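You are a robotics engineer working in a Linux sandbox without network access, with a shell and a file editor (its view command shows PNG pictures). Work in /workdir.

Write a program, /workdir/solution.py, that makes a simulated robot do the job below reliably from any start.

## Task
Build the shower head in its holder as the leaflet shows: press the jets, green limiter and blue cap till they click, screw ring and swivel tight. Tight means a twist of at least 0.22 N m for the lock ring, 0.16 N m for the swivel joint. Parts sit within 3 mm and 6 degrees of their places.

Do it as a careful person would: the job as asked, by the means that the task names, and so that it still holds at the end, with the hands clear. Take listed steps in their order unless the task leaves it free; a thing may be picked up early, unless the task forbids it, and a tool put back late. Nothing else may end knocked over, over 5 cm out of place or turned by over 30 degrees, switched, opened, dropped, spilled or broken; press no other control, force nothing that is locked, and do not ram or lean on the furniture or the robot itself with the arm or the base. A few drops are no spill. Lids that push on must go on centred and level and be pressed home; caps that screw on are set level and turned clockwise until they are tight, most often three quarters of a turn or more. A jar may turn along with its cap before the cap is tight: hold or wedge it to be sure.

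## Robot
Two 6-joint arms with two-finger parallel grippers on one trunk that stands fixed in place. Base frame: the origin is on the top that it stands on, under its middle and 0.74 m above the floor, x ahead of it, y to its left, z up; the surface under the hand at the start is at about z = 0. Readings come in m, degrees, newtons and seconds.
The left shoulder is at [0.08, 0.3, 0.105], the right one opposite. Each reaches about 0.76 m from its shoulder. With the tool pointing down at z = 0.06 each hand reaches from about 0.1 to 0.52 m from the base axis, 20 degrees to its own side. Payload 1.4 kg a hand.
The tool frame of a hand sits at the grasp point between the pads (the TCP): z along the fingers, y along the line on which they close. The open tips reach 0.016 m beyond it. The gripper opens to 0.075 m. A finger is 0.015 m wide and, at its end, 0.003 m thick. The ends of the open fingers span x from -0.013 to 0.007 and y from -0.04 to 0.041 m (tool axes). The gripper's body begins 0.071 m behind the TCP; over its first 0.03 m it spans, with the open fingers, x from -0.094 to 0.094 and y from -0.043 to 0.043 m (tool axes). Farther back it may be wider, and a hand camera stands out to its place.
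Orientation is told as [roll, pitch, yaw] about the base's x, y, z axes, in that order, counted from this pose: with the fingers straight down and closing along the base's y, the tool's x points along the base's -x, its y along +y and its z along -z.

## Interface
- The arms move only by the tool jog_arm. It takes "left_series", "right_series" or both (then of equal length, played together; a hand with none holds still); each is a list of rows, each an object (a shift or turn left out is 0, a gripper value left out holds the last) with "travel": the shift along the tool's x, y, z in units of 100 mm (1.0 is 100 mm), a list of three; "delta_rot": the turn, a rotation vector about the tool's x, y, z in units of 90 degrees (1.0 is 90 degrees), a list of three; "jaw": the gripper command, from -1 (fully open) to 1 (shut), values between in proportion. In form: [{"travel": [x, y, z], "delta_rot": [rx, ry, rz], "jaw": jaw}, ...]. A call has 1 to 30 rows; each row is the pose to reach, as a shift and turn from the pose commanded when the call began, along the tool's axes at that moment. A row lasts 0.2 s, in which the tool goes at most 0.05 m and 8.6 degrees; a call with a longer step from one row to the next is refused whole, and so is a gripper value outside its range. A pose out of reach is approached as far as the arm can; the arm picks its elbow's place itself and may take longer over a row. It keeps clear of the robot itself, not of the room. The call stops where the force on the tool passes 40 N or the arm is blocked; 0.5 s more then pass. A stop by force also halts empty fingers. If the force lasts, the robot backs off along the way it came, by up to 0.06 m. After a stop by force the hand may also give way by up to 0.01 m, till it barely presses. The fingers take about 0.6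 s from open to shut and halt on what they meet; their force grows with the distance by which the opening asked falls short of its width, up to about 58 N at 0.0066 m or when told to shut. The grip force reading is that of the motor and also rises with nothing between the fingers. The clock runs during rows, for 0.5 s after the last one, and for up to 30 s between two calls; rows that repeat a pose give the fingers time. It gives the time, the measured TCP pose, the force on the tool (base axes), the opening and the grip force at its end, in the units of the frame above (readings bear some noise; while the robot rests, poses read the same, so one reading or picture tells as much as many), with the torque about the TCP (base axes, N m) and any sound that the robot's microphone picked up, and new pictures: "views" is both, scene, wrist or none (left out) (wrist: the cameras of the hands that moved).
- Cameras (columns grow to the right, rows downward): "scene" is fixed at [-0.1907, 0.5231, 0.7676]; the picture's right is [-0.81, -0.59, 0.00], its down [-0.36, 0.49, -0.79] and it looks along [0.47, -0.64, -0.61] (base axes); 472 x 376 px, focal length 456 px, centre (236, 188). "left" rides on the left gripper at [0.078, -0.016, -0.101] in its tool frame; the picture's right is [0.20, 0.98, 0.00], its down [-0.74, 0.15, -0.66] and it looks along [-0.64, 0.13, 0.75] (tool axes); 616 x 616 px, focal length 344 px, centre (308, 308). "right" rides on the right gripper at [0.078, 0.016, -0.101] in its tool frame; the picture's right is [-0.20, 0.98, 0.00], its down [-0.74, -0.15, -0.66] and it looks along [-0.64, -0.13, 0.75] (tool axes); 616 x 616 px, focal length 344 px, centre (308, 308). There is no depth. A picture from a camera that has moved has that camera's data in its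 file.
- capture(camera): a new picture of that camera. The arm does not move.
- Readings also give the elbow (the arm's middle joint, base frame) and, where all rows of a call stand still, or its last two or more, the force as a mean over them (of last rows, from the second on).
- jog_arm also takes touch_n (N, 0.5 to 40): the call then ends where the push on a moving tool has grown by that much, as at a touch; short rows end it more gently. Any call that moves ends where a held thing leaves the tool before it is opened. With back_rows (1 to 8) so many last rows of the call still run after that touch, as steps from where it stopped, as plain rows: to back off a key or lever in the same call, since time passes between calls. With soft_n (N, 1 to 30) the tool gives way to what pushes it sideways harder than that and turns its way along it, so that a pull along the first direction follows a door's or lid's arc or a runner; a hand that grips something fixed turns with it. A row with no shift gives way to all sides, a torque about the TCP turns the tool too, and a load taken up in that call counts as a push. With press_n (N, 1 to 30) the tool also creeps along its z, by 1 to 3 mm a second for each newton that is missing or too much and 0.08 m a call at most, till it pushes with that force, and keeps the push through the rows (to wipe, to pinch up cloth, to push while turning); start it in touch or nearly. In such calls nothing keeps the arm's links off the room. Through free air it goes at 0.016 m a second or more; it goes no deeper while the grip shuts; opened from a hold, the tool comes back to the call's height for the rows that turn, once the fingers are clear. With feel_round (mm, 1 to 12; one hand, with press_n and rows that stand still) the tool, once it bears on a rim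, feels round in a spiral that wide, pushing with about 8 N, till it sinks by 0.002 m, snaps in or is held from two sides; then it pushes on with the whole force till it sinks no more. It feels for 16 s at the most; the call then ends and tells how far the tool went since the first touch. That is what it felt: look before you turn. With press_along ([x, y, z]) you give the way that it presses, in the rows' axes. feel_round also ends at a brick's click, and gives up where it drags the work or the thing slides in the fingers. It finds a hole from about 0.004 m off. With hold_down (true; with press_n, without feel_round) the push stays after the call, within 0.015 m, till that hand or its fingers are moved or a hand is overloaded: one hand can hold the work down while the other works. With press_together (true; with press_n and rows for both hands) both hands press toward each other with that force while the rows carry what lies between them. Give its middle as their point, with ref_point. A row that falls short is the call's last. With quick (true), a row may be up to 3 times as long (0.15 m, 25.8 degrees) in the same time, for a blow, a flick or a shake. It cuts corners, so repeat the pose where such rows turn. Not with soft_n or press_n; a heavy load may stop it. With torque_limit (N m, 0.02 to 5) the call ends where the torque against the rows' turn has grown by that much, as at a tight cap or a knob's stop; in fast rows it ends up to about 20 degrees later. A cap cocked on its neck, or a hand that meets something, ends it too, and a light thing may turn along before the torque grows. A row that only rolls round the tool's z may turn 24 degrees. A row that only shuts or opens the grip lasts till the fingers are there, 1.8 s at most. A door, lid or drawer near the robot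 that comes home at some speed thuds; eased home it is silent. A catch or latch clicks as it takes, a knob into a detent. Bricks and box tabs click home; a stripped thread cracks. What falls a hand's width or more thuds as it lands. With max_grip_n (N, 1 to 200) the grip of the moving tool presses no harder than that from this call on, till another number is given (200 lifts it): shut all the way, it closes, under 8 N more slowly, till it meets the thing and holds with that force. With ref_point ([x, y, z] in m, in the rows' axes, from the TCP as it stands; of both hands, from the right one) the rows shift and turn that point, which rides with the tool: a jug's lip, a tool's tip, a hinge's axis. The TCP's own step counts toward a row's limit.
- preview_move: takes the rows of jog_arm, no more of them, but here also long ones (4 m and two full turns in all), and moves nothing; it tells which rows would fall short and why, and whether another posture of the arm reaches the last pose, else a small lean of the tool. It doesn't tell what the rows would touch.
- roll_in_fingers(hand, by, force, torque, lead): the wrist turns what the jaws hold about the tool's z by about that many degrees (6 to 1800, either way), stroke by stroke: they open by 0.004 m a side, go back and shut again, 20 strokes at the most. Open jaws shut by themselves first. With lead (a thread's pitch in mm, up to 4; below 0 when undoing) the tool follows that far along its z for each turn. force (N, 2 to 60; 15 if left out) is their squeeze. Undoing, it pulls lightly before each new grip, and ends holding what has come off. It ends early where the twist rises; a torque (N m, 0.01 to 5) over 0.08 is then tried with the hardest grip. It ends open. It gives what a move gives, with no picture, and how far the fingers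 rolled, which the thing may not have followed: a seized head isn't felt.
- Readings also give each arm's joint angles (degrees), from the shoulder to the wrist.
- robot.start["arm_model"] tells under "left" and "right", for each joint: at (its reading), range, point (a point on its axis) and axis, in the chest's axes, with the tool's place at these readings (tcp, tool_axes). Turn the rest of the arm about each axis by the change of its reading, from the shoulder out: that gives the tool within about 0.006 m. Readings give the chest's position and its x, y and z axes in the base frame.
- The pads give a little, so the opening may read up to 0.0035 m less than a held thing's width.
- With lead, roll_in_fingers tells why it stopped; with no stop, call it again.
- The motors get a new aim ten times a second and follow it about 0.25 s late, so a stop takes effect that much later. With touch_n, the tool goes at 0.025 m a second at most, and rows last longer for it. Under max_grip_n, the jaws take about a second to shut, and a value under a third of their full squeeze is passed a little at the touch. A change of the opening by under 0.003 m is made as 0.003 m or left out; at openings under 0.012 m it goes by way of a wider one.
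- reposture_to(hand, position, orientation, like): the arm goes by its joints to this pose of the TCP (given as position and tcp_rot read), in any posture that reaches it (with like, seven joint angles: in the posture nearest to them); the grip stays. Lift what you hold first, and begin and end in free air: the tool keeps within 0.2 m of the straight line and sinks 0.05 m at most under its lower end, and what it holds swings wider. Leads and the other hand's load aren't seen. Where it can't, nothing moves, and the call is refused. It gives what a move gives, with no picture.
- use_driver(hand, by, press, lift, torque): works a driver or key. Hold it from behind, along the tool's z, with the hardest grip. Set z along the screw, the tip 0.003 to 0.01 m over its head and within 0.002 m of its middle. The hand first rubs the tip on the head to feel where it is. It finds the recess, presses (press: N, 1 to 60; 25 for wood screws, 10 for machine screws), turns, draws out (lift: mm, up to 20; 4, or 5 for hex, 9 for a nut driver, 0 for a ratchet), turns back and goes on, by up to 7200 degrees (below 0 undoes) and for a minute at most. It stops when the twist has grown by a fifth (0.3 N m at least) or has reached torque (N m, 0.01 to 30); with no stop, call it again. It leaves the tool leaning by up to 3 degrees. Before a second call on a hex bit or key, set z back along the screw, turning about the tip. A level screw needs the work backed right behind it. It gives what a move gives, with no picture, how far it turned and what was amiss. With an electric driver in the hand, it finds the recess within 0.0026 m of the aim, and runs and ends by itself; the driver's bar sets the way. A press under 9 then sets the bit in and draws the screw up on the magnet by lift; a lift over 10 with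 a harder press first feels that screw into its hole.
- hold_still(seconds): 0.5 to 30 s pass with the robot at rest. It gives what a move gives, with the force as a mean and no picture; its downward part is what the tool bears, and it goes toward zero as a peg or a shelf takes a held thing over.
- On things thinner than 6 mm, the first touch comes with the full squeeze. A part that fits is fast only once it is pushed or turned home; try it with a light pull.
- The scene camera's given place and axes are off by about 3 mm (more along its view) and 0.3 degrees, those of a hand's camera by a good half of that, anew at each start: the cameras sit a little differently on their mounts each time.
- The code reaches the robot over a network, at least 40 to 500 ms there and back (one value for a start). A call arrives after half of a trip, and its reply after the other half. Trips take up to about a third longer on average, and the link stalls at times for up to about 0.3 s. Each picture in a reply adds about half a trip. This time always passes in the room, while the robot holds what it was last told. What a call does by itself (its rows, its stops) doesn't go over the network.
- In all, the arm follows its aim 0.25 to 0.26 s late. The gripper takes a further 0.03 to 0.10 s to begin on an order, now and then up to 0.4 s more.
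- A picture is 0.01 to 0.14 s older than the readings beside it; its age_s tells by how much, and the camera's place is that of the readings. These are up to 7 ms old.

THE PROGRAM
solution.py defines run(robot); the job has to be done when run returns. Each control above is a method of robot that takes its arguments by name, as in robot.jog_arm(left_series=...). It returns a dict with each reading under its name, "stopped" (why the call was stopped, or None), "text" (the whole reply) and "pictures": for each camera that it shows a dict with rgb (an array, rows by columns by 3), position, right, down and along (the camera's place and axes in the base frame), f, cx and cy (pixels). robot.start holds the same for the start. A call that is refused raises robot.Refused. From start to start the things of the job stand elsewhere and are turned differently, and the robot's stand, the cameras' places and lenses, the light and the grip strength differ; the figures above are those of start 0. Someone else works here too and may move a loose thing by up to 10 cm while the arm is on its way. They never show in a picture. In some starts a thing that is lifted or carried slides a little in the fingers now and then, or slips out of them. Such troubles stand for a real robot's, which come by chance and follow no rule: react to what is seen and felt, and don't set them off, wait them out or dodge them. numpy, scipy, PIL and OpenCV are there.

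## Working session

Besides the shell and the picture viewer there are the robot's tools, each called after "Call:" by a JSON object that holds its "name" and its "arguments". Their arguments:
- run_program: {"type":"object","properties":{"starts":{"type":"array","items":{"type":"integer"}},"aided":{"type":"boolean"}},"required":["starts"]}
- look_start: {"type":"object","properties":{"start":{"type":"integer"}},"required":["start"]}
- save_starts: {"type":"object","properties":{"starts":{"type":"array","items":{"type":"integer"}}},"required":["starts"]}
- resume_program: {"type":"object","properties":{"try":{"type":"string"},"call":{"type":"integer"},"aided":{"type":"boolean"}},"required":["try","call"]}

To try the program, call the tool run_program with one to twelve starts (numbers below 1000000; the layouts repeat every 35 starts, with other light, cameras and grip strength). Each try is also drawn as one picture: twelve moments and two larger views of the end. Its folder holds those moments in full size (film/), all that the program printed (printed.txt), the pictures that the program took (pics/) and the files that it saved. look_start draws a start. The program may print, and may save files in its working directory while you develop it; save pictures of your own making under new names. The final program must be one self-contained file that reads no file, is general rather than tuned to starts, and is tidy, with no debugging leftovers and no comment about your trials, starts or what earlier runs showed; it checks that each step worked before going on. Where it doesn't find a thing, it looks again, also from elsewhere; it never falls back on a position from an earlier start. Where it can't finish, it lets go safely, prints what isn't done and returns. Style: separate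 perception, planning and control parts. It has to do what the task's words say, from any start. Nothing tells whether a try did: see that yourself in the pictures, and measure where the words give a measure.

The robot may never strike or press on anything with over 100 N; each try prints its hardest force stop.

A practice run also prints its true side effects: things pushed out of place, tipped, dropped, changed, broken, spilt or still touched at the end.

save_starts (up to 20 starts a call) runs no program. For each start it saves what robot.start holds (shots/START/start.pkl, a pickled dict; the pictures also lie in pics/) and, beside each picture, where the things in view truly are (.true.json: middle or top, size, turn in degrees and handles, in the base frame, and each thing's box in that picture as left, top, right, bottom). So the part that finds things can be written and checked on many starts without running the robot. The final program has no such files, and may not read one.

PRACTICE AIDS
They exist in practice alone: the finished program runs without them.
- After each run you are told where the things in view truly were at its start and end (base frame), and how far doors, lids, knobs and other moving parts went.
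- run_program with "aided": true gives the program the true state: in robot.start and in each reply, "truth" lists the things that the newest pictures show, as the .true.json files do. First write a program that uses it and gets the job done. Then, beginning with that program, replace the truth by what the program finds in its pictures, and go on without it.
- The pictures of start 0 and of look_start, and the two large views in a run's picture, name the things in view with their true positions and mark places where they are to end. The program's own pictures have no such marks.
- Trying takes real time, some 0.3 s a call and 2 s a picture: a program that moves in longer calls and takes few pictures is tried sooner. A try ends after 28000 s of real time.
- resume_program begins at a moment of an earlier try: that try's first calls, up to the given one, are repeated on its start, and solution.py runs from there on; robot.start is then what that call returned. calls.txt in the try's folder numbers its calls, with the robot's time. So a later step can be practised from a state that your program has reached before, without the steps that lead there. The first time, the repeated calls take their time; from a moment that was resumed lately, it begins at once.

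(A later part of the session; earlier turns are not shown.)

Call:
{"name": "run_program", "arguments": {"starts": [114,118,120,122,123,124], "aided": true}}

```text
start 114: the program ran to its end; ended at 1777 s after 663 calls; force stops 0; side effects: none; picture: runs/059_start114/film.png
truly, at the start (base frame, m): water spreader middle [0.181, 0.064, 0.007], turned -19.0 degrees; back shell middle [0.324, -0.237, 0.024], turned -90.0 degrees; grit filter middle [0.421, -0.04, 0.011], turned 95.0 degrees; jet insert middle [0.186, -0.095, 0.01], turned 75.0 degrees; jet insert middle [0.453, 0.188, 0.01], turned 153.0 degrees; jet insert middle [0.381, 0.287, 0.01], turned -89.0 degrees; jet insert middle [0.42, -0.167, 0.01], turned -15.0 degrees; lock ring middle [0.388, 0.143, 0.006], turned -130.0 degrees; flow limiter middle [0.222, -0.2, 0.008], turned 119.0 degrees; swivel joint middle [0.366, -0.385, 0.016], turned 111.0 degrees; dust cap middle [0.285, 0.129, 0.009], turned 116.0 degrees; leaflet middle [0.574, -0.127, 0.133], turned -92.0 degrees; shower face plate middle [0.31, -0.058, 0.053], turned -90.0 degrees
truly, at the end (base frame, m): back shell middle [0.31, -0.058, 0.044], turned -91.0 degrees; grit filter middle [0.31, -0.058, 0.137], turned 40.0 degrees; lock ring middle [0.31, -0.058, 0.074], turned -102.0 degrees; flow limiter middle [0.31, -0.058, 0.096], turned -163.0 degrees; swivel joint middle [0.31, -0.058, 0.111], turned 43.0 degrees; dust cap middle [0.31, -0.058, 0.142], turned 102.0 degrees

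start 118: the program ran to its end; ended at 2748 s after 989 calls; force stops 0; side effects: none; picture: runs/059_start118/film.png
truly, at the start (base frame, m): water spreader middle [0.479, 0.082, 0.007], turned 137.0 degrees; back shell middle [0.367, -0.385, 0.024], turned 101.0 degrees; grit filter middle [0.43, -0.189, 0.011], turned -114.0 degrees; jet insert middle [0.308, 0.078, 0.01], turned -138.0 degrees; jet insert middle [0.128, -0.123, 0.01], turned -173.0 degrees; jet insert middle [0.372, -0.076, 0.01], turned -57.0 degrees; jet insert middle [0.163, -0.183, 0.01], turned 99.0 degrees; lock ring middle [0.21, -0.355, 0.006], turned -170.0 degrees; flow limiter middle [0.211, -0.53, 0.008], turned 19.0 degrees; swivel joint middle [0.16, -0.256, 0.016], turned -59.0 degrees; dust cap middle [0.225, 0.168, 0.009], turned 93.0 degrees; shower face plate middle [0.31, -0.208, 0.053], turned -90.0 degrees; leaflet middle [0.578, -0.211, 0.133], turned -87.0 degrees
truly, at the end (base frame, m): back shell middle [0.31, -0.208, 0.044], turned 179.0 degrees; grit filter middle [0.31, -0.209, 0.137], turned -63.0 degrees; lock ring middle [0.31, -0.208, 0.074], turned 135.0 degrees; flow limiter middle [0.31, -0.208, 0.096], turned -120.0 degrees; swivel joint middle [0.31, -0.208, 0.111], turned 17.0 degrees; dust cap middle [0.31, -0.208, 0.142], turned 25.0 degrees

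start 120: the program ran to its end; ended at 3761 s after 1198 calls; force stops 0; side effects: none; picture: runs/059_start120/film.png
truly, at the start (base frame, m): water spreader middle [0.467, 0.104, 0.007], turned 142.0 degrees; back shell middle [0.34, -0.569, 0.024], turned 122.0 degrees; grit filter middle [0.233, -0.099, 0.011], turned -167.0 degrees; jet insert middle [0.468, -0.119, 0.01], turned 148.0 degrees; jet insert middle [0.276, 0.103, 0.01], turned -8.0 degrees; jet insert middle [0.339, 0.115, 0.01], turned 111.0 degrees; jet insert middle [0.249, -0.291, 0.01], turned 28.0 degrees; lock ring middle [0.493, -0.292, 0.006], turned -66.0 degrees; flow limiter middle [0.503, -0.201, 0.008], turned -34.0 degrees; swivel joint middle [0.187, -0.42, 0.016], turned -94.0 degrees; dust cap middle [0.163, 0.082, 0.009], turned -111.0 degrees; shower face plate middle [0.36, -0.208, 0.053], turned -90.0 degrees; leaflet middle [0.651, -0.271, 0.133], turned -91.0 degrees
truly, at the end (base frame, m): water spreader middle [0.36, -0.209, 0.041], turned 95.0 degrees; back shell middle [0.36, -0.209, 0.044], turned 179.0 degrees; grit filter middle [0.359, -0.209, 0.137], turned -145.0 degrees; jet insert middle [0.394, -0.175, 0.023], turned 152.0 degrees; jet insert middle [0.327, -0.174, 0.023], turned 113.0 degrees; jet insert middle [0.393, -0.243, 0.023], turned 154.0 degrees; jet insert middle [0.325, -0.242, 0.023], turned -10.0 degrees; lock ring middle [0.36, -0.208, 0.074], turned 0.0 degrees; flow limiter middle [0.36, -0.208, 0.096], turned -14.0 degrees; swivel joint middle [0.36, -0.208, 0.111], turned 80.0 degrees; dust cap middle [0.36, -0.208, 0.142], turned -164.0 degrees

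start 122: the program ran to its end; ended at 2318 s after 823 calls; force stops 0; side effects: none; picture: runs/059_start122/film.png
truly, at the start (base frame, m): water spreader middle [0.326, 0.069, 0.007], turned 73.0 degrees; back shell middle [0.392, -0.366, 0.024], turned -60.0 degrees; grit filter middle [0.44, 0.179, 0.011], turned 157.0 degrees; jet insert middle [0.487, -0.086, 0.01], turned -15.0 degrees; jet insert middle [0.332, 0.266, 0.01], turned 42.0 degrees; jet insert middle [0.492, -0.187, 0.01], turned -29.0 degrees; jet insert middle [0.184, -0.055, 0.01], turned 36.0 degrees; lock ring middle [0.219, -0.189, 0.006], turned -138.0 degrees; flow limiter middle [0.266, -0.308, 0.008], turned 17.0 degrees; swivel joint middle [0.354, -0.222, 0.016], turned 160.0 degrees; dust cap middle [0.456, 0.039, 0.009], turned -95.0 degrees; shower face plate middle [0.36, -0.108, 0.053], turned -90.0 degrees; leaflet middle [0.638, -0.088, 0.133], turned -92.0 degrees
truly, at the end (base frame, m): back shell middle [0.36, -0.109, 0.044], turned -1.0 degrees; grit filter middle [0.36, -0.109, 0.137], turned 22.0 degrees; lock ring middle [0.36, -0.108, 0.074], turned 122.0 degrees; swivel joint middle [0.36, -0.108, 0.111], turned 63.0 degrees; dust cap middle [0.36, -0.108, 0.142], turned -112.0 degrees

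start 123: the program ran to its end; ended at 1753 s after 716 calls; force stops 0; side effects: none; picture: runs/059_start123/film.png
truly, at the start (base frame, m): water spreader middle [0.291, 0.082, 0.007], turned -106.0 degrees; back shell middle [0.327, -0.649, 0.024], turned -5.0 degrees; grit filter middle [0.252, -0.099, 0.011], turned -1.0 degrees; jet insert middle [0.472, -0.317, 0.01], turned 177.0 degrees; jet insert middle [0.34, -0.027, 0.01], turned 34.0 degrees; jet insert middle [0.432, -0.168, 0.01], turned -76.0 degrees; jet insert middle [0.411, -0.001, 0.01], turned 146.0 degrees; lock ring middle [0.234, -0.419, 0.006], turned -162.0 degrees; swivel joint middle [0.154, -0.356, 0.016], turned -60.0 degrees; dust cap middle [0.236, -0.169, 0.009], turned 133.0 degrees; shower face plate middle [0.36, -0.308, 0.053], turned -90.0 degrees; leaflet middle [0.615, -0.281, 0.133], turned -92.0 degrees
truly, at the end (base frame, m): back shell middle [0.36, -0.308, 0.044], turned -1.0 degrees; jet insert middle [0.325, -0.342, 0.023], turned -77.0 degrees; jet insert middle [0.394, -0.275, 0.023], turned -71.0 degrees; lock ring middle [0.36, -0.308, 0.074], turned -90.0 degrees; flow limiter middle [0.36, -0.308, 0.096], turned 94.0 degrees; swivel joint middle [0.36, -0.308, 0.111], turned 72.0 degrees; dust cap middle [0.36, -0.308, 0.142], turned 57.0 degrees

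start 124: the program ran to its end; ended at 2750 s after 1002 calls; force stops 0; side effects: none; picture: runs/059_start124/film.png
truly, at the start (base frame, m): water spreader middle [0.17, 0.015, 0.007], turned -28.0 degrees; back shell middle [0.336, -0.215, 0.024], turned -80.0 degrees; grit filter middle [0.493, 0.212, 0.011], turned -70.0 degrees; jet insert middle [0.444, 0.272, 0.01], turned -53.0 degrees; jet insert middle [0.458, 0.059, 0.01], turned -143.0 degrees; jet insert middle [0.389, 0.192, 0.01], turned 111.0 degrees; jet insert middle [0.305, 0.243, 0.01], turned -156.0 degrees; lock ring middle [0.272, -0.375, 0.006], turned -96.0 degrees; flow limiter middle [0.192, -0.156, 0.008], turned 108.0 degrees; swivel joint middle [0.466, -0.057, 0.016], turned -112.0 degrees; dust cap middle [0.205, 0.143, 0.009], turned -39.0 degrees; shower face plate middle [0.36, -0.008, 0.053], turned -90.0 degrees; leaflet middle [0.612, -0.035, 0.133], turned -88.0 degrees
truly, at the end (base frame, m): back shell middle [0.36, -0.009, 0.044], turned -91.0 degrees; lock ring middle [0.36, -0.008, 0.074], turned 29.0 degrees; swivel joint middle [0.36, -0.008, 0.111], turned 135.0 degrees; dust cap middle [0.36, -0.008, 0.142], turned 5.0 degrees
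```

```bash
cd /workdir; python3 dev/check.py 059 | sed 's/[a-z ]* slipped\(×[0-9]*\)\?;\?//g'; for d in runs/059*; do echo $d drops $(grep -c DROP $d/log.txt) replans $(grep -c REPLAN $d/log.txt) $(grep "Giving\|^cpu" $d/log.txt); done
```

```text
059_start114 OK F24#150  | #172-176 spreader moved 3 #220-223 shell moved 59 | shell has been moved; 
059_start118 OK F19#246  | | jet isn't where it was seen; lock ring doesn't get tight×2; 
059_start120 OK F18#624  | | jet doesn't go in; jet couldn't be brought to hand; 
059_start122 OK F25#116  | | swivel isn't where it was seen; 
059_start123 OK F19#53  | | 
059_start124 OK F18#57  | | jet doesn't go in×3; 
runs/059_start114 drops 9 replans 0 cpu 352
runs/059_start118 drops 9 replans 3 cpu 682
runs/059_start120 drops 9 replans 4 cpu 2244
runs/059_start122 drops 9 replans 0 cpu 441
runs/059_start123 drops 9 replans 0 cpu 400
runs/059_start124 drops 9 replans 1 cpu 527
```

```bash
cd /workdir; f(){ grep -v "sight_mark\|   load\|close_on" $1 | cut -c1-${2:-150}; }; f runs/059_start120/log.txt | grep -B22 -A5 -m1 "couldn't be brought"; echo; f runs/059_start124/log.txt 230 | grep -B4 "doesn't go in" | grep -v "^--"; echo; f runs/059_start114/log.txt | awk '/^#1(4[5-9]|5[0-2]) /';  f runs/059_start122/log.txt | awk '/^#11[2-9] /'
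```

```text
#308 plan jet (-202 170 12) T(-206 174 13)/103 tilt0 104 by right tilt 102 w 27 ease 25.2 relay to 104 [62s]
#323 put_down (-209 167 15) now jet(-203 172 13)40/104 T(-208 176 13)/104 [4s]
#323 plan jet (-39 -30 30)P T(-36 -30 27)/29 tilt0 25 by right tilt 10 w 22 ease 43.3 direct
#324 hover_over REPLAN [4s]
#324 plan jet (-203 172 13) T(-208 176 13)/104 tilt0 104 by right tilt 102 w 27 ease 25.1 relay to 104 [73s]
#339 put_down (-209 167 15) now jet(-201 168 13)39/104 T(-206 172 13)/104 [4s]
#339 plan jet (-201 168 13) T(-206 172 13)/104 tilt0 104 by right tilt 102 w 27 ease 25.2 relay to 104 [69s]
#352 put_down (-209 167 15) now jet(-204 173 12)39/104 T(-209 178 13)/104 [4s]
#352 plan jet (-204 173 12) T(-209 178 13)/104 tilt0 104 by right tilt 102 w 27 ease 25.0 relay to 104 [39s]
#370 put_down (-209 167 15) now jet(-202 169 12)39/104 T(-206 174 13)/103 [4s]
#370 plan jet (-202 169 12) T(-206 174 13)/103 tilt0 104 by right tilt 102 w 27 ease 25.2 relay to 104 [74s]
#384 put_down (-209 167 15) now jet(-202 168 12)40/104 T(-207 173 13)/103 [4s]
#384 plan jet (-202 168 12) T(-207 173 13)/103 tilt0 104 by right tilt 102 w 27 ease 25.2 relay to 104 [57s]
#397 put_down (-209 167 15) now jet(-203 169 12)40/104 T(-208 174 13)/103
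#397 plan jet (-203 169 12) T(-208 174 13)/103 tilt0 104 by right tilt 102 w 27 ease 25.2 relay to 104 [57s]
#416 put_down (-209 167 15) now jet(-202 168 12)40/104 T(-207 173 13)/103 [3s]
#416 plan jet (-202 168 12) T(-207 173 13)/103 tilt0 104 by right tilt 102 w 27 ease 25.2 relay to 104 [52s]
#430 put_down (-209 167 15) now jet(-200 169 12)40/104 T(-206 174 13)/103 [4s]
#430 plan jet (-200 169 12) T(-206 174 13)/103 tilt0 104 by right tilt 102 w 27 ease 25.2 relay to 104 [52s]
#444 put_down (-209 167 15) now jet(-203 170 13)40/104 T(-207 174 13)/103 [4s]
#444 plan jet (-203 170 13) T(-207 174 13)/103 tilt0 104 by right tilt 102 w 27 ease 25.1 relay to 104 [63s]
#457 put_down (-209 167 15) now jet(-203 169 12)39/104 T(-207 174 13)/103 [4s]
Trying again: the jet couldn't be brought to hand.
#458 plan jet (-203 169 12) T(-207 174 13)/103 tilt0 104 by right tilt 102 w 27 ease 25.2 relay to 104
#473 put_down (-209 167 15) now jet(-202 169 12)40/104 T(-207 174 13)/103 [4s]
#473 plan jet (-202 169 12) T(-207 174 13)/103 tilt0 104 by right tilt 102 w 27 ease 25.2 relay to 104 [69s]
#487 put_down (-209 167 15) now jet(-202 169 13)40/104 T(-206 174 13)/103 [3s]
#487 plan jet (-202 169 13) T(-206 174 13)/103 tilt0 104 by right tilt 102 w 27 ease 25.2 relay to 104 [71s]

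#193 put_down (-23 201 2) now jet(-27 190 10)55/0 T(-24 189 10)/0
#193 plan jet (-27 190 10) T(-24 189 10)/0 tilt0 0 by left tilt 0 w 22 ease 47.6 direct [4s]
#211 line_up yaw -124 stroke 0 ease 22.0
#214 enter (-4.7 -8.2 -1.5) (-2.7 -3.5 -1.5)
Trying again: the jet doesn't go in.
#221 put_down (-20 200 0) now jet(-23 191 10)40/0 T(-17 191 10)/0 [3s]
#221 plan jet (-23 191 10) T(-17 191 10)/0 tilt0 0 by left tilt 0 w 22 ease 47.6 direct [3s]
#237 line_up yaw -124 stroke 0 ease 22.0
#239 enter (-5.8 -8.4 -0.9)
Trying again: the jet doesn't go in.
#246 put_down (-20 200 0) now jet(-25 188 10)39/0 T(-19 188 10)/0 [3s]
#246 plan jet (-25 188 10) T(-19 188 10)/0 tilt0 0 by left tilt 0 w 22 ease 47.6 direct [3s]
#263 line_up yaw -124 stroke 0 ease 22.0
#266 enter (-4.8 -7.6 -1.6) (-3.6 -4.5 -1.6)
Trying again: the jet doesn't go in.

#119 put_down (-209 17 15) now jet(-170 32 10)33/180 T(-170 31 10)/180 [3s]
#119 plan jet (-170 32 10) T(-170 31 10)/180 tilt0 180 by right tilt -150 w 27 ease 27.0 relay to 104 [10s]
```

```bash
cd /workdir && ls && ls dev old && wc -l src/*.py && cat dev/inject.json && cat dev/build.sh dev/stub.sh
```

```text
dev
old
pics
runs
shots
solution.py
src
start0
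tmp
dev:
__pycache__
bench.py
bench2.sh
build.sh
check.py
ctl.py
det_test.py
dims.py
ed.py
ends.py
errfit.py
finger_fit.py
fit_self.py
hand_view.py
harness.py
holder_fit.py
inject.json
kin.py
last.sh
lib.py
meet.py
mont.py
pnp_all.py
probe_push.py
probe_self.py
rest_test.py
rests.py
stiff.py
stub.sh
sum.sh
topple.py
trace.py
vis.py
zoom.py

old:
harness_a.py
solution_v14_unaided12.py
src_029
src_a
survey.py
v10
v11
v12
v13
v14
v6
v7
v8
v9
   209 src/a_geometry.py
   251 src/b_models.py
   181 src/c_vision.py
   111 src/d_calibration.py
   203 src/e_detect.py
   146 src/e_scene.py
   155 src/f_space.py
   410 src/g_plan.py
   196 src/h_arm.py
   247 src/i_hand.py
   282 src/j_fit.py
   197 src/k_job.py
  2588 total
{"range":[90,260],"jet":1,"limiter":1,"filter":1,"cap":1,"lock ring":1,"swivel":1}
#!/bin/bash
# final single file
cd /workdir; first=1; : > solution.py
for f in src/*.py; do [ $first = 1 ] || printf '\n\n' >> solution.py; first=0; cat $f >> solution.py; done
python3 -m py_compile solution.py && wc -l solution.py; rm -rf __pycache__
#!/bin/bash
echo "exec(open('/workdir/dev/trace.py').read())" > /workdir/solution.py
```

```bash
cd /workdir && cat src/g_plan.py
```

```text
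# =============================================================================
# Planning: views, grasps and places to set things down
# =============================================================================

OPEN = 0.075
HOVER = 0.05
TIPS = np.array([0, 0, 0.0163])
DRAWN_IN = np.array([0.0, -38, 104, 84, 90, 0])
RAISED = np.array([0.0, -20, 50, 75, 90, 0])

# A way to hold a part: its pose in the tool's frame, its width between the pads, and its tilt to the fingers.
Hold = namedtuple("Hold", "pose width tilt")
# A way to take a part: with which hold, at which pose of the tool, and how easy that is.
Grasp = namedtuple("Grasp", "arm thing hold tool ease")
# A way to drag a part: the pose of the tool with its shut fingertips at the part, and the shift to give it.
Haul = namedtuple("Haul", "arm thing tool way ease")
# A way to put a part in: its yaw, how far it can be turned clockwise from there, and how easy that is.
Entry = namedtuple("Entry", "yaw stroke ease")


def side_hold(height, width, tilt, depth):
    """The axis of a part crosses the pads at this height and depth, tilted about the closing line."""
    return Hold(inverse(shift(UP * height) @ hand_turn(0, tilt) @ shift((0, 0, -depth))), width, tilt)


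def holding(kind, tilt, depth=10 * MM):
    """The hold by which a part is put in."""
    angle = math.radians(tilt)
    height = kind.tip_height + (6 * abs(math.cos(angle)) + 5.5 * abs(math.sin(angle))) * MM
    return side_hold(height, kind.grip_width, tilt, depth)


def holds_between(kind, one, other):
    """The holds with which a part can be taken from one resting pose and left in another."""
    holds = [holding(kind, tilt) for tilt in (*range(-48, 41, 8), *range(44, 65, 4))]
    if kind.waist and max(tilt_of(one), tilt_of(other)) > 20:
        holds, depths = [], (10 * MM, 13.5 * MM)
        for tilt, depth in itertools.product(range(-156, 157, 6), depths):
            holds += [holding(kind, tilt, depth)] * (abs(tilt) < 110)
            holds += [side_hold(kind.waist[1] * MM, 2 * kind.waist[0] * MM, tilt, depth)] * (abs(tilt) > 70)
        for tilt, depth, end in itertools.product(range(-45, 46, 15), depths, (90, -90)):
            endwise = about(Y, tilt) @ about(X, end) @ about(UP, 90) @ shift(-kind.middle)
            holds.append(Hold(shift(UP * depth) @ endwise, kind.height, tilt))
    return [hold for hold in holds if clears_bench(one, hold) and clears_bench(other, hold)]


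def clears_bench(pose, hold):
    balls = hand_balls("right", hold.width, None)
    return any((carry(tool, balls[:, :3])[:, 2] - balls[:, 3]).min() > 1.6 * MM for tool in tool_poses(pose, hold)[:2])


def pressing(kind, tilt):
    """The shut fingertips just over a part's top, told as a hold."""
    corner = -math.copysign(min(abs(tilt), 5), tilt) * MM
    tool = shift(UP * (kind.height + 4 * MM)) @ hand_turn(0, tilt) @ shift((corner, 0, -TIPS[2]))
    return Hold(inverse(tool), 0, tilt)


def tips_at(point, yaw, lean, roll):
    """The tool pose that has the lowest edge of the shut fingertips on a point."""
    turn = hand_turn(yaw, lean) @ about(UP, roll)
    tips = carry(turn, corners(6, 2.8, TIPS[2] / MM) * MM)
    return shift(point - tips[tips[:, 2] < tips[:, 2].min() + 1 * MM].mean(0)) @ turn


def hooks(thing, root):
    """Tool poses with the shut fingertips in a part's bore, if it has one."""
    top = thing.place + thing.kind.middle
    turns = itertools.product((0, -20, 20, -50, 50), range(0, 81, 5), (90, -90, 0))
    return [tips_at(top, bearing(top - root) + yaw, lean, roll) for yaw, lean, roll in turns
            if thing.upright and thing.kind.bored]


def pushes(thing, heading):
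    """Tool poses with a flat side of the shut fingers at the bench, just behind a part that is to go this way."""
    back = ((carry(thing.pose, thing.kind.cloud) - thing.place) @ heading).min() - 0.014
    behind, tools = thing.place * (1, 1, 0) + back * heading + UP * 3 * MM, []
    for side, skew, lean in itertools.product((90, -90), (0, -20, 20), range(0, 66, 5)):
        yaw = bearing(heading) - side + skew
        point = behind + carry(about(UP, yaw), X * lean / 6 * MM)
        tools += [tips_at(point, yaw, lean, roll) for roll in (0, side)]
    return tools


def tilt_cost(tilt):
    return abs(tilt - 5) / 8 + (tilt / 14) ** 2


def opened(width):
    return min(OPEN, width + 0.016)


def way_up(linkage, tool, height=HOVER):
    """The shift from a tool pose at the bench to above it; a stretched arm draws back as well."""
    out = (tool[:3, 3] - linkage.root) * (1, 1, 0)
    return height * (UP - 0.4 * unit(out) * (length(out) > 0.62))


def spins(pose):
    """The pose turned about the part's own axis in all the ways that keep its y axis level."""
    if abs(pose[2, 2]) > 0.99:
        return [pose @ about(UP, spin) for spin in range(0, 360, 12)]
    level = math.degrees(math.atan2(pose[2, 1], pose[2, 0]))
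    return [pose @ about(UP, level + spin) for spin in (0, 180)]


def tool_poses(pose, hold):
    """The poses in which a tool that points down well enough has a resting part in this hold."""
    back = inverse(hold.pose)
    return [tool for tool in (spun @ back for spun in spins(pose)) if tool[2, 2] < -0.55 and abs(tool[2, 1]) < 0.1]


class Planner:
    TILTS = (10, 0, 20, -10, 30, -20, 38, -30, 45, 52)

    def __init__(self, scene, arms):
        self.scene, self.arms, self.failures, self.caution = scene, arms, [], 0.0
        self.random, self.builders = np.random.default_rng(0), (None, {})

    @property
    def able(self):
        """The arms that are calibrated."""
        return [arm for arm in self.arms if len(arm.calibration.views) > 1]

    def robot_balls(self, arm=None):
        """The balls of the robot, but for those of the given arm."""
        return np.vstack([STAND_BALLS, *(balls for other in self.arms if other is not arm
                                         for balls in other.balls(other.joints))])

    def in_the_way(self, arm, joints):
        """The balls of the robot that may show in the pictures of an arm's camera."""
        return np.vstack([self.robot_balls(arm), *arm.balls(joints)[1:]])

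    def space(self, balls, without=None):
        loose = [(thing.kind.hull, thing.pose) for thing in self.scene.loose if thing is not without]
        return Space(self.scene.fixtures() + loose, balls)

    def router(self, arm, widths, load=None, without=None):
        """A router for an arm; the other one is parked before this one moves, and gets a wide berth."""
        other = next(each for each in self.arms if each is not arm)
        balls = [balls + (0, 0, 0, berth) for balls, berth in zip(other.balls(other.parking), (0.04, 0.04, -0.004))]
        barred = np.vstack([BARRED_BALLS, arm_balls(other.linkage, other.parking, PALM_BALLS * MM)[2]])
        return Router(arm.calibration, self.space(np.vstack([STAND_BALLS, *balls]), without), barred, widths, load)

    def route(self, arm, goal):
        """Joint positions that lead an arm to a goal, well over the bench and as clear of things as can be."""
        router = self.router(arm, max(arm.width, arm.opening), arm.load)
        margins = np.array([0.06, 0.022 if len(arm.calibration.views) > 2 else 0.045, 0.006])
        for share in (1, 0.7, 0.4):
            route = router.route(arm.joints, goal, (margins + (0, self.caution, self.caution / 2)) * share)
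            if route:
                return route
        raise Trouble(f"there is no free route for the {arm.side} arm")

    # ---- views

    def view(self, router, point, distance, yaw, lean, gaps=(0.07, 0.04, 0.015)):
        """Joints from which the camera looks at a point past the fingers, near a wished yaw and lean; or None."""
        calibration, linkage = router.calibration, router.calibration.linkage
        back = shift(-calibration.mount[:3, 3] - distance * unit((-0.36, -0.05 * linkage.sign, 1)))
        wishes = sorted(itertools.product(range(-100, 101, 20), range(-20, 61, 10)),
                        key=lambda wish: abs(wish[0] - yaw) / 3 + abs(wish[1] - lean))
        for yaw, lean in wishes:
            joints = calibration.solve(shift(point) @ hand_turn(bearing(point - linkage.root) + yaw, lean) @ back)
            if linkage.room(joints) > 3 and (router.gaps(joints) > gaps).all():
                return joints
        return None

    def search_view(self, wanted, favoured):
        """The arm and the joints that show most of the wanted cells of the bench."""
        best = 0.0, None, None
        aims = self.scene.cells[self.random.choice(wanted.size, 14, p=wanted.ravel() / wanted.sum())]
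        for arm in self.able:
            router, frame_of_view = self.router(arm, OPEN), arm.field_of_view(OPEN)
            for point in aims:
                joints = self.view(router, point, self.random.uniform(0.26, 0.4), self.random.uniform(-70, 70), 10)
                if joints is not None:
                    camera, balls = arm.calibration.camera(joints), self.in_the_way(arm, joints)
                    gain = wanted[self.scene.cells_shown(frame_of_view, camera, balls)].sum()
                    best = max(best, (gain if arm is favoured else 0.4 * gain, arm, joints), key=lambda entry: entry[0])
        return best[1:]

    def vantage(self, arm, tool, body, pose, shunned=()):
        """Joints near a tool pose from which the camera shows a body well, past what the hand holds; or None."""
        router, picture = self.router(arm, arm.width, arm.load), arm.field_of_view(arm.width)
        screens = [screen for screen in self.scene.screens() if screen[0] is not body and not (
            screen[0] is HOLDER and body in (PLATE, STEM))]
        best, highest = None, 0.0
        for aside, rise in ((0, 0), (0, 0.03), (0.03, 0), (0.055, 0.01), (0.08, 0.025), (0.11, 0.05)):
            for out in spokes(np.arange(8 if aside else 1) * math.tau / 8):
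                moved = shift(aside * out + rise * UP) @ tool
                joints = arm.calibration.solve(moved)
                if arm.linkage.room(joints) < 2 or (router.gaps(joints) < (0.015, 0.008, 0.004)).any() or any(
                        router.span(joints, other) < 0.03 for other in shunned):
                    continue
                back = inverse(arm.calibration.camera(joints))
                held = [(arm.load.kind.body, moved @ arm.load.pose)] if arm.load else []
                count = Trace(picture, body, back @ pose, [(screen, back @ at) for screen, at in screens + held]).count
                score = math.sqrt(count) * (1 - 2.5 * (aside + rise))
                if score > highest:
                    best, highest = joints, score
        return best

    def parking(self, arm):
        router = self.router(arm, OPEN)
        choices = [RAISED + (swing, 0, 0, 0, 0, 0) for swing in (-15, 0, -30, 15, 30)]
        return max(choices, key=lambda joints: min(*router.gaps(joints)[1:], 0.03))

    # ---- grasps

    @staticmethod
    def ease(router, tool, least_gap, way=None):
        """How easy a tool pose is for an arm, with the way up from it; -inf if it can't be had."""
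        calibration = router.calibration
        way = way_up(calibration.linkage, tool) if way is None else way
        joints = [calibration.solve(shift(rise) @ tool) for rise in (0 * way, 0.01 * unit(way), way)]
        room = min(map(calibration.linkage.room, joints))
        if room < 1.5:
            return -math.inf
        gaps = np.array([router.gaps(each) for each in joints])
        if (gaps.min(0) < (1.5 * MM, least_gap, 0)).any():
            return -math.inf
        clearance = min(gaps[1, 0], 0.018) / 2 + min(gaps[1:, 1].min(), 0.014) + min(gaps[:, 2].min() - 0.01, 0)
        reach = calibration.linkage.wrist_reach(joints[0])
        strain = abs(joints[0][5]) / 30 + abs(joints[0][4] - 90) / 15 + 14 * reach ** 2
        return clearance / MM + min(room, 10) / 2 - strain

    @staticmethod
    def blindness(router, tool, point, rise):
        """What it costs if something stands between the camera and a point, at a tool pose or over it."""
        eye = (tool @ router.calibration.mount)[:3, 3]
        sight = np.vstack([np.linspace(eye + UP * up, point + UP * up / 4, 14)[:-3] for up in (0, rise)])
        return 10 * (router.space.distances(sight)[1:].min() < 4 * MM)

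    def grasps(self, arm, thing, holds, former=None):
        """The ways for an arm to take a part with these holds, easiest first. former is where it is till then."""
        routers = {width: self.router(arm, (width, opened(width)), without=former or thing)
                   for width in {hold.width for hold in holds}}
        found = []
        for hold in holds:
            router = routers[hold.width]
            for tool in tool_poses(thing.pose, hold):
                ease = self.ease(router, tool, 2 * MM) - self.mistrust(arm, tool)
                if ease > -math.inf:
                    ease -= self.blindness(router, tool, thing.place, HOVER)
                    exact = hold._replace(pose=inverse(tool) @ thing.pose) if thing.kind.square else hold
                    found.append(Grasp(arm, thing, exact, tool, ease))
        return sorted(found, key=lambda grasp: -grasp.ease)

    def mistrust(self, arm, tool):
        """What it costs that grasps like this one have come to nothing."""
        steps = [untwist(inverse(grasp.tool) @ tool) for grasp in self.failures if grasp.arm is arm]
        count = sum(length(step[:3]) < 0.02 and length(step[3:]) < 0.4 for step in steps)
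        return 7 * count if count < 3 else math.inf

    def hover_height(self, step):
        """How high a part's foot is held over its place before it goes in."""
        tops = [part.pose[2, 3] + part.kind.height for part in self.scene.built]
        return (step.mouth if step.spot.any() else max([94 * MM, *tops])) + 0.022

    def entry(self, arm, step, held, router=None, rise=None):
        """The easiest way to put a held part in from so high, or None."""
        router = router or self.router(arm, (step.kind.grip_width, opened(step.kind.grip_width)))
        spot, rise = carry(self.scene.holder, step.spot) + UP * step.home, rise or self.hover_height(step) - step.home
        yaws = bearing(self.scene.holder[:, 0]) + np.arange(0, 360, 90 if step.kind.square else 10)
        tools = [stance(spot, yaw) @ inverse(held) for yaw in yaws]
        eases = np.array([self.ease(router, tool, 0.3 * MM, UP * rise) for tool in tools])
        if step.spot.any():
            eases -= [self.blindness(router, tool, spot + step.kind.middle, rise) for tool in tools]
        entries = []
        for count in range(3, 13) if step.fixing == "screw" else (0,):
            worst = np.min([np.roll(eases, back) for back in range(count + 1)], axis=0)
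            entries.append(Entry(yaws[worst.argmax()], count * 10, worst.max() + count * 0.8))
        best = max(entries, key=lambda entry: entry.ease)
        return best if best.ease > -math.inf else None

    def builder(self, step, favoured):
        """The arm that is to put a part in: the favoured one, unless the other has it much easier."""
        if self.builders[0] is not step:
            eases = {}
            for arm, tilt in itertools.product(self.able, self.TILTS):
                entry = self.entry(arm, step, holding(step.kind, tilt).pose)
                eases[arm] = max(eases.get(arm, -math.inf), entry.ease - tilt_cost(tilt) if entry else -math.inf)
            self.builders = step, eases
        return max(self.able, key=lambda arm: self.builders[1][arm] + 4 * (arm is favoured))

    def direct_grasp(self, arm, thing, step):
        """The best grasp with which the arm can both take the part and put it in, or None."""
        if not thing.upright:
            return None
        kind, found = thing.kind, []
        router = self.router(arm, (kind.grip_width, opened(kind.grip_width)), without=thing)
        for tilt in self.TILTS:
            for grasp in self.grasps(arm, thing, [holding(kind, tilt)])[:6 if kind.square else 1]:
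                entry = self.entry(arm, step, grasp.hold.pose, router)
                if entry:
                    found.append(grasp._replace(ease=grasp.ease + entry.ease - tilt_cost(tilt)))
        return max(found, key=lambda grasp: grasp.ease, default=None)

    def best_hold(self, arm, step, way):
        """The best hold of a sort (holding or pressing) on a part that is in its place, and the entry for it."""
        holds = [way(step.kind, tilt) for tilt in self.TILTS]
        router = self.router(arm, holds[0].width and opened(holds[0].width))
        found = [(hold, self.entry(arm, step, hold.pose, router, 0.035)) for hold in holds]
        found = [(hold, entry) for hold, entry in found if entry]
        if not found:
            raise Trouble(f"the {step.kind.name} can't be reached in its place")
        return max(found, key=lambda each: each[1].ease - tilt_cost(each[0].tilt))

    # ---- setting down

    def room_at(self, spots, thing):
        """How far these spots of the bench are from everything but one part."""
        space, points = self.space(STAND_BALLS, thing), spots.reshape(-1, 3) * (1, 1, 0) + UP * 0.008
        to_stand = (np.linalg.norm(points[:, None] - space.balls[:, :3], axis=2) - space.balls[:, 3]).min(1)
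        return np.minimum(space.distances(points)[1:].min(0), to_stand).reshape(spots.shape[:-1])

    def free_spots(self, thing, builder):
        """Spots of the bench with room for a part, the handiest for the building arm first."""
        spots = self.scene.cells.reshape(*self.scene.unseen.shape, 3)[::2, ::2].reshape(-1, 3)
        room = self.room_at(spots, thing) - max(thing.kind.radius, thing.kind.height / 2)
        reach = np.linalg.norm((spots - builder.linkage.root)[:, :2], axis=1)
        cost = np.abs(reach - 0.3) + 0.25 * np.linalg.norm(spots - thing.place, axis=1) - 4 * np.minimum(room, 0.07)
        usable = (room > 0.015) & self.scene.over_bench(spots, 0.1) & (reach > 0.17) & (reach < 0.56)
        return spots[usable][np.argsort(cost[usable])]

    def handy(self, builder, step, thing, former):
        """Whether the building arm gets on easily with a part that rests so: puts it in, or stands it up."""
        kind = thing.kind
        if thing.upright:
            return any(self.grasps(builder, thing, [hold], former) and self.entry(builder, step, hold.pose)
                       for hold in (holding(kind, tilt) for tilt in self.TILTS))
        grasps = self.grasps(builder, thing, holds_between(kind, thing.pose, kind.releases[1]), former)
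        return bool(grasps) and grasps[0].ease > 16

    def set_down(self, arm, thing, hold, rest, step, handy=True):
        """A resting pose in which the arm can leave a part that it holds so, if need be handy for its step; or None."""
        builder = self.builder(step, arm)
        router, tried = self.router(arm, (hold.width, opened(hold.width)), without=thing), 0
        kind, back, rolls = thing.kind, inverse(hold.pose), spins(rest) if abs(rest[2, 2]) < 0.99 else [rest]
        for spot in self.free_spots(thing, builder)[:300]:
            poses = [stance(spot, yaw) @ rolled for yaw in range(0, 360, 20) for rolled in rolls]
            eases = np.array([self.ease(router, pose @ back, 8 * MM) if (pose @ back)[2, 2] < 0
                              else -math.inf for pose in poses])
            order = [index for index in np.argsort(-eases) if eases[index] > -math.inf]
            for index in order if tilt_of(rest) > 20 or kind.square else order[:1]:
                if not handy or self.handy(builder, step, Thing(kind, kind.settled(poses[index])), thing):
                    return poses[index]
            tried += bool(order)
            if tried > 6:
                break
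        return None

    def can_leave(self, arm, pose):
        """Whether an arm can lower its load to a resting pose with nothing else touching."""
        tool = pose @ inverse(arm.load.pose)
        if self.ease(self.router(arm, arm.width), tool, 4 * MM) == -math.inf:
            return False
        return self.router(arm, arm.width, arm.load).gaps(arm.calibration.solve(tool))[1] > 4 * MM

    def relay(self, thing, step, bonus):
        """A grasp and a resting pose that bring a part nearer to being put in, or None.
        Standing it up is worth the bonus in ease."""
        choices = []
        for rest, arm in itertools.product(thing.kind.releases[:1 if thing.upright else None], self.able):
            grasps = self.grasps(arm, thing, holds_between(thing.kind, thing.pose, rest))
            lean = tilt_of(rest) - tilt_of(thing.kind.settled(rest))
            extra = bonus * (tilt_of(rest) < 20) + 2 * (arm is self.builder(step, arm)) - lean / 4
            scores = [grasp.ease - angle_between(grasp.tool[:3, 2], -UP) / 12 + extra for grasp in grasps]
            choices += sorted(zip(scores, grasps, itertools.repeat(rest)), key=lambda choice: -choice[0])[:4]
        for _, grasp, rest in sorted(choices, key=lambda choice: -choice[0]):
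            if self.set_down(grasp.arm, thing, grasp.hold, rest, step) is not None:
                return grasp, rest
        return None

    # ---- dragging

    def ways_to_drag(self, thing):
        """Straight lines of shifts from a part, and what each gains in room or reach; nothing where it is blocked."""
        ways = spokes(np.arange(24) * math.tau / 24)[:, None] * np.arange(0, 0.16, 0.015)[:, None]
        spots, cloud = thing.place * (1, 1, 0) + ways, carry(thing.pose, thing.kind.cloud)
        outline = cloud[(cloud @ spokes(np.arange(12) * math.tau / 12).T).argmax(0)]
        outline = np.vstack([outline, (outline + np.roll(outline, 1, 0)) / 2])
        room = self.room_at(ways[:, :, None] + outline, thing).min(2)
        clear = np.logical_and.accumulate(room > min(room[0, 0] - 1 * MM, 3 * MM), axis=1)
        strain = np.min([np.abs(np.linalg.norm(spots - arm.linkage.root, axis=2) - 0.38) for arm in self.able], axis=0)
        worth = 0.3 * np.minimum(room, 0.05) - np.maximum(strain, 0.2) - 0.03 * np.linalg.norm(ways, axis=2)
        return ways, np.where(clear & self.scene.over_bench(spots, 0.05), worth - worth[0, 0], 0)

    def easiest(self, arm, router, tools):
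        """The few easiest of some tool poses for dragging, each with its ease."""
        eases = [self.ease(router, tool, 2 * MM) - angle_between(tool[:3, 2], -UP) / 6 - self.mistrust(arm, tool)
                 for tool in tools]
        return [(eases[index], tools[index]) for index in np.argsort(eases)[::-1][:6] if eases[index] > -math.inf]

    def haul(self, thing):
        """The best way to drag a part that no hand can take, or None."""
        (ways, gains), found = self.ways_to_drag(thing), []
        for arm in self.able:
            router, wary = self.router(arm, 0.0, without=thing), self.router(arm, 0.0)
            hooked = self.easiest(arm, router, hooks(thing, arm.linkage.root))
            for line_of_ways, line_of_gains in zip(ways, gains):
                heading, count = unit(line_of_ways[1]), line_of_gains.argmax() + 1
                for ease, tool in hooked + self.easiest(arm, wary, pushes(thing, heading)) if count > 1 else ():
                    for way, gain in zip(line_of_ways[:count], line_of_gains):
                        if self.ease(router, shift(way + 0.015 * heading) @ tool, 1 * MM) == -math.inf:
                            break
                        if gain > 4 * MM:
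                            found.append(Haul(arm, thing, tool, way + 0.015 * heading, ease + 200 * gain))
        return max(found, key=lambda haul: haul.ease, default=None)
```

```bash
cd /workdir && cat src/k_job.py
```

```text
# =============================================================================
# Control: the whole job
# =============================================================================

class Job:
    def __init__(self, robot):
        self.robot, self.scene, self.active = robot, Scene(), None
        self.hands = [Hand(robot, side, self.scene) for side in ("right", "left")]
        self.planner = Planner(self.scene, self.hands)
        self.to_do = list(STEPS)
        for hand in self.hands:
            hand.planner = self.planner

    def overview(self):
        return Picture(self.robot.capture(camera="scene")["pictures"]["scene"], "scene")

    def first_looks(self):
        """Pictures that can be had before anything is known, each with the hand that took it."""
        yield self.overview(), None
        yield Picture(self.robot.start["pictures"]["scene"], "scene"), None
        for swing in (20, 50, 0, 75, -25):
            for hand in self.hands:
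                hand.follow([DRAWN_IN + (swing, 0, 0, 0, 0, 0)], look=True)
                yield hand.picture(), hand
            yield self.overview(), None

    def find_fixtures(self):
        scene, pictures = self.scene, []
        for picture, hand in self.first_looks():
            if scene.holder is None:
                scene.holder = find_holder(picture, scene.masks(picture))
            if not hand or (scene.holder is not None and hand.calibrate(picture) is not None):
                pictures.append(picture)
            if scene.holder is not None:
                leaflet = find_leaflet(pictures, [scene.masks(each) for each in pictures], scene.holder)
                if leaflet is not None:
                    return scene.settle(scene.holder, leaflet)
        raise Trouble("the holder and the leaflet weren't found")

    def get_ready(self):
        for hand in self.hands:
            hand.draw_in()
        self.find_fixtures()
        for hand in self.hands:
            hand.parking = self.planner.parking(hand)
        middle = self.scene.holder[:3, 3]
        self.hands.sort(key=lambda hand: length(middle - hand.linkage.root) - 0.03 * hand.linkage.sign)
        for hand in self.hands:
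            self.use(hand).get_bearings()
        if not self.planner.able:
            raise Trouble("neither hand sees the holder")
        self.search(lambda: not self.unfound(), None, 10)

    def use(self, hand):
        """Clears the way for a hand."""
        for other in self.hands:
            if other is not hand:
                other.park()
        self.active = hand
        return hand

    def unfound(self):
        kinds = [step.kind for step in self.to_do]
        return [kind for kind in KINDS if len(self.scene.of_kind(kind)) < kinds.count(kind)]

    def search(self, found, around, views):
        """Looks at those parts of the bench that haven't been seen, first near a place, till found() holds."""
        scene = self.scene
        weights = np.exp(-np.linalg.norm(scene.cells - scene.holder[:3, 3], axis=1) ** 2 / (2 * 0.22 ** 2))
        if around is not None:
            weights += 30 * np.exp(-np.linalg.norm((scene.cells - around)[:, :2], axis=1) ** 2 / (2 * 0.075 ** 2))
        weights *= self.planner.space(STAND_BALLS).distances(scene.cells + UP * 0.005)[1:].min(0) > 0
        for count in range(views):
            if not found() and count % 4 == 1:
                scene.update(self.overview(), self.planner.robot_balls())
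            if found():
                break
            wanted = weights.reshape(scene.unseen.shape) * (scene.unseen + 0.02)
            hand, joints = self.planner.search_view(wanted, self.active)
            if hand:
                self.use(hand).opening = OPEN
                hand.travel(joints)
                hand.look()
        return found()

    def plan(self, step, may_relay):
        """A grasp for a part of the step's kind, and the rest in which to set it down first, if it has to be."""
        things = sorted(self.scene.of_kind(step.kind), key=lambda thing: -thing.merit)
        grasps = [self.planner.direct_grasp(hand, thing, step) for thing in things for hand in self.planner.able]
        best = max(filter(None, grasps), key=lambda grasp: grasp.ease + 4 * (grasp.arm is self.active), default=None)
        if best and (best.ease > 35 or not may_relay):
            return best, None
        for thing in things:
            relay = self.planner.relay(thing, step, 11 if may_relay else 30)
            if relay and not (best and relay[0].ease - tilt_cost(relay[0].hold.tilt) + 18 < best.ease):
                return relay
        return best, None

    def drag_nearer(self, kind):
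        for thing in sorted(self.scene.of_kind(kind), key=lambda thing: -thing.merit):
            haul = self.planner.haul(thing)
            if haul:
                return self.use(haul.arm).drag(haul)
            self.scene.forget(thing)
        raise Trouble(f"no {kind.name} lies where it can be taken")

    def fetch(self, step):
        """Gives a hand that holds a part for the step."""
        relays = 0
        for _ in range(16):
            if not self.search(lambda: self.scene.of_kind(step.kind), None, 14):
                raise Trouble(f"no {step.kind.name} was found")
            grasp, rest = self.plan(step, relays == 0)
            if grasp is None:
                self.drag_nearer(step.kind)
            elif self.use(grasp.arm).take(grasp):
                if rest is None:
                    return grasp.arm
                self.set_down(grasp.arm, rest, step)
                relays += 1
        raise Trouble(f"the {step.kind.name} couldn't be brought to hand")

    def set_down(self, hand, rest, step):
        """Leaves what a hand holds on the bench: in this rest and handy for the step if it can, else anyhow."""
        rests = [shift(UP * drop * MM) @ rest for drop in (0, 1.5, 3)]
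        rests += [other for other in step.kind.releases + step.kind.rests[2:] if other is not rest]
        for _ in range(4):
            poses = (self.planner.set_down(hand, hand.held[0], hand.load, rest, step, handy)
                     for handy in (True, False) for rest in rests)
            pose = next((pose for pose in poses if pose is not None), None)
            if pose is None:
                break
            hand.travel_over(pose @ inverse(hand.load.pose), 0.035)
            hand.watch_load(hand.look())
            if self.planner.can_leave(hand, pose):
                return hand.put_down(pose)
        raise Trouble(f"no spot was found for the {step.kind.name}")

    def free_hand(self, hand):
        """Brings a hand back to free air, empty."""
        if hand.pose[2, 3] < 0.2:
            hand.rise(UP * HOVER)
        if hand.load:
            self.set_down(hand, hand.load.kind.releases[0], self.to_do[0])

    def carry_out(self, step):
        """Takes a part, puts it in and makes it fast, looking after each of these and mending what went wrong."""
        fitting = trouble = None
        for _ in range(20):
            try:
                if trouble:
                    fitting = None if fitting and fitting.hand.load and not fitting.left else fitting
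                    for hand in self.hands:
                        self.free_hand(hand)
                if fitting and self.use(fitting.hand) and fitting.in_place():
                    if fitting.fast:
                        return
                    fitting.secure()
                else:
                    if fitting or isinstance(trouble, Missing):
                        self.scene.unseen[:] = True
                        near = trouble.thing.place if isinstance(trouble, Missing) else fitting.part.place
                        fitting = None
                        self.search(lambda: step.kind not in self.unfound(), near, 8)
                    fitting = Fitting(self.fetch(step), step)
                    fitting.put_in()
                trouble = None
            except MISHAPS as new_trouble:
                trouble = new_trouble
                self.scene.upset.add(step.kind)
                print(f"Trying again: {trouble}.")
        raise trouble or Trouble(f"the {step.kind.name} doesn't get fast in its place")

    def build(self):
        self.get_ready()
        while self.to_do:
            self.carry_out(self.to_do[0])
            self.to_do.pop(0)
            self.scene.upset &= {step.kind for step in self.to_do}

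    def finish(self):
        """Sets down what is still held and takes the hands away from the work."""
        for hand in sorted(self.hands * 3, key=lambda hand: hand is not self.active) if self.planner.able else ():
            with contextlib.suppress(*MISHAPS):
                self.free_hand(hand)
                hand.park()


def run(robot):
    job = Job(robot)
    try:
        job.build()
        print("The shower head is built.")
    except MISHAPS as trouble:
        print(f"Giving up: {trouble}. Not done: {', '.join(step.kind.name for step in job.to_do)}.")
    finally:
        job.finish()
```

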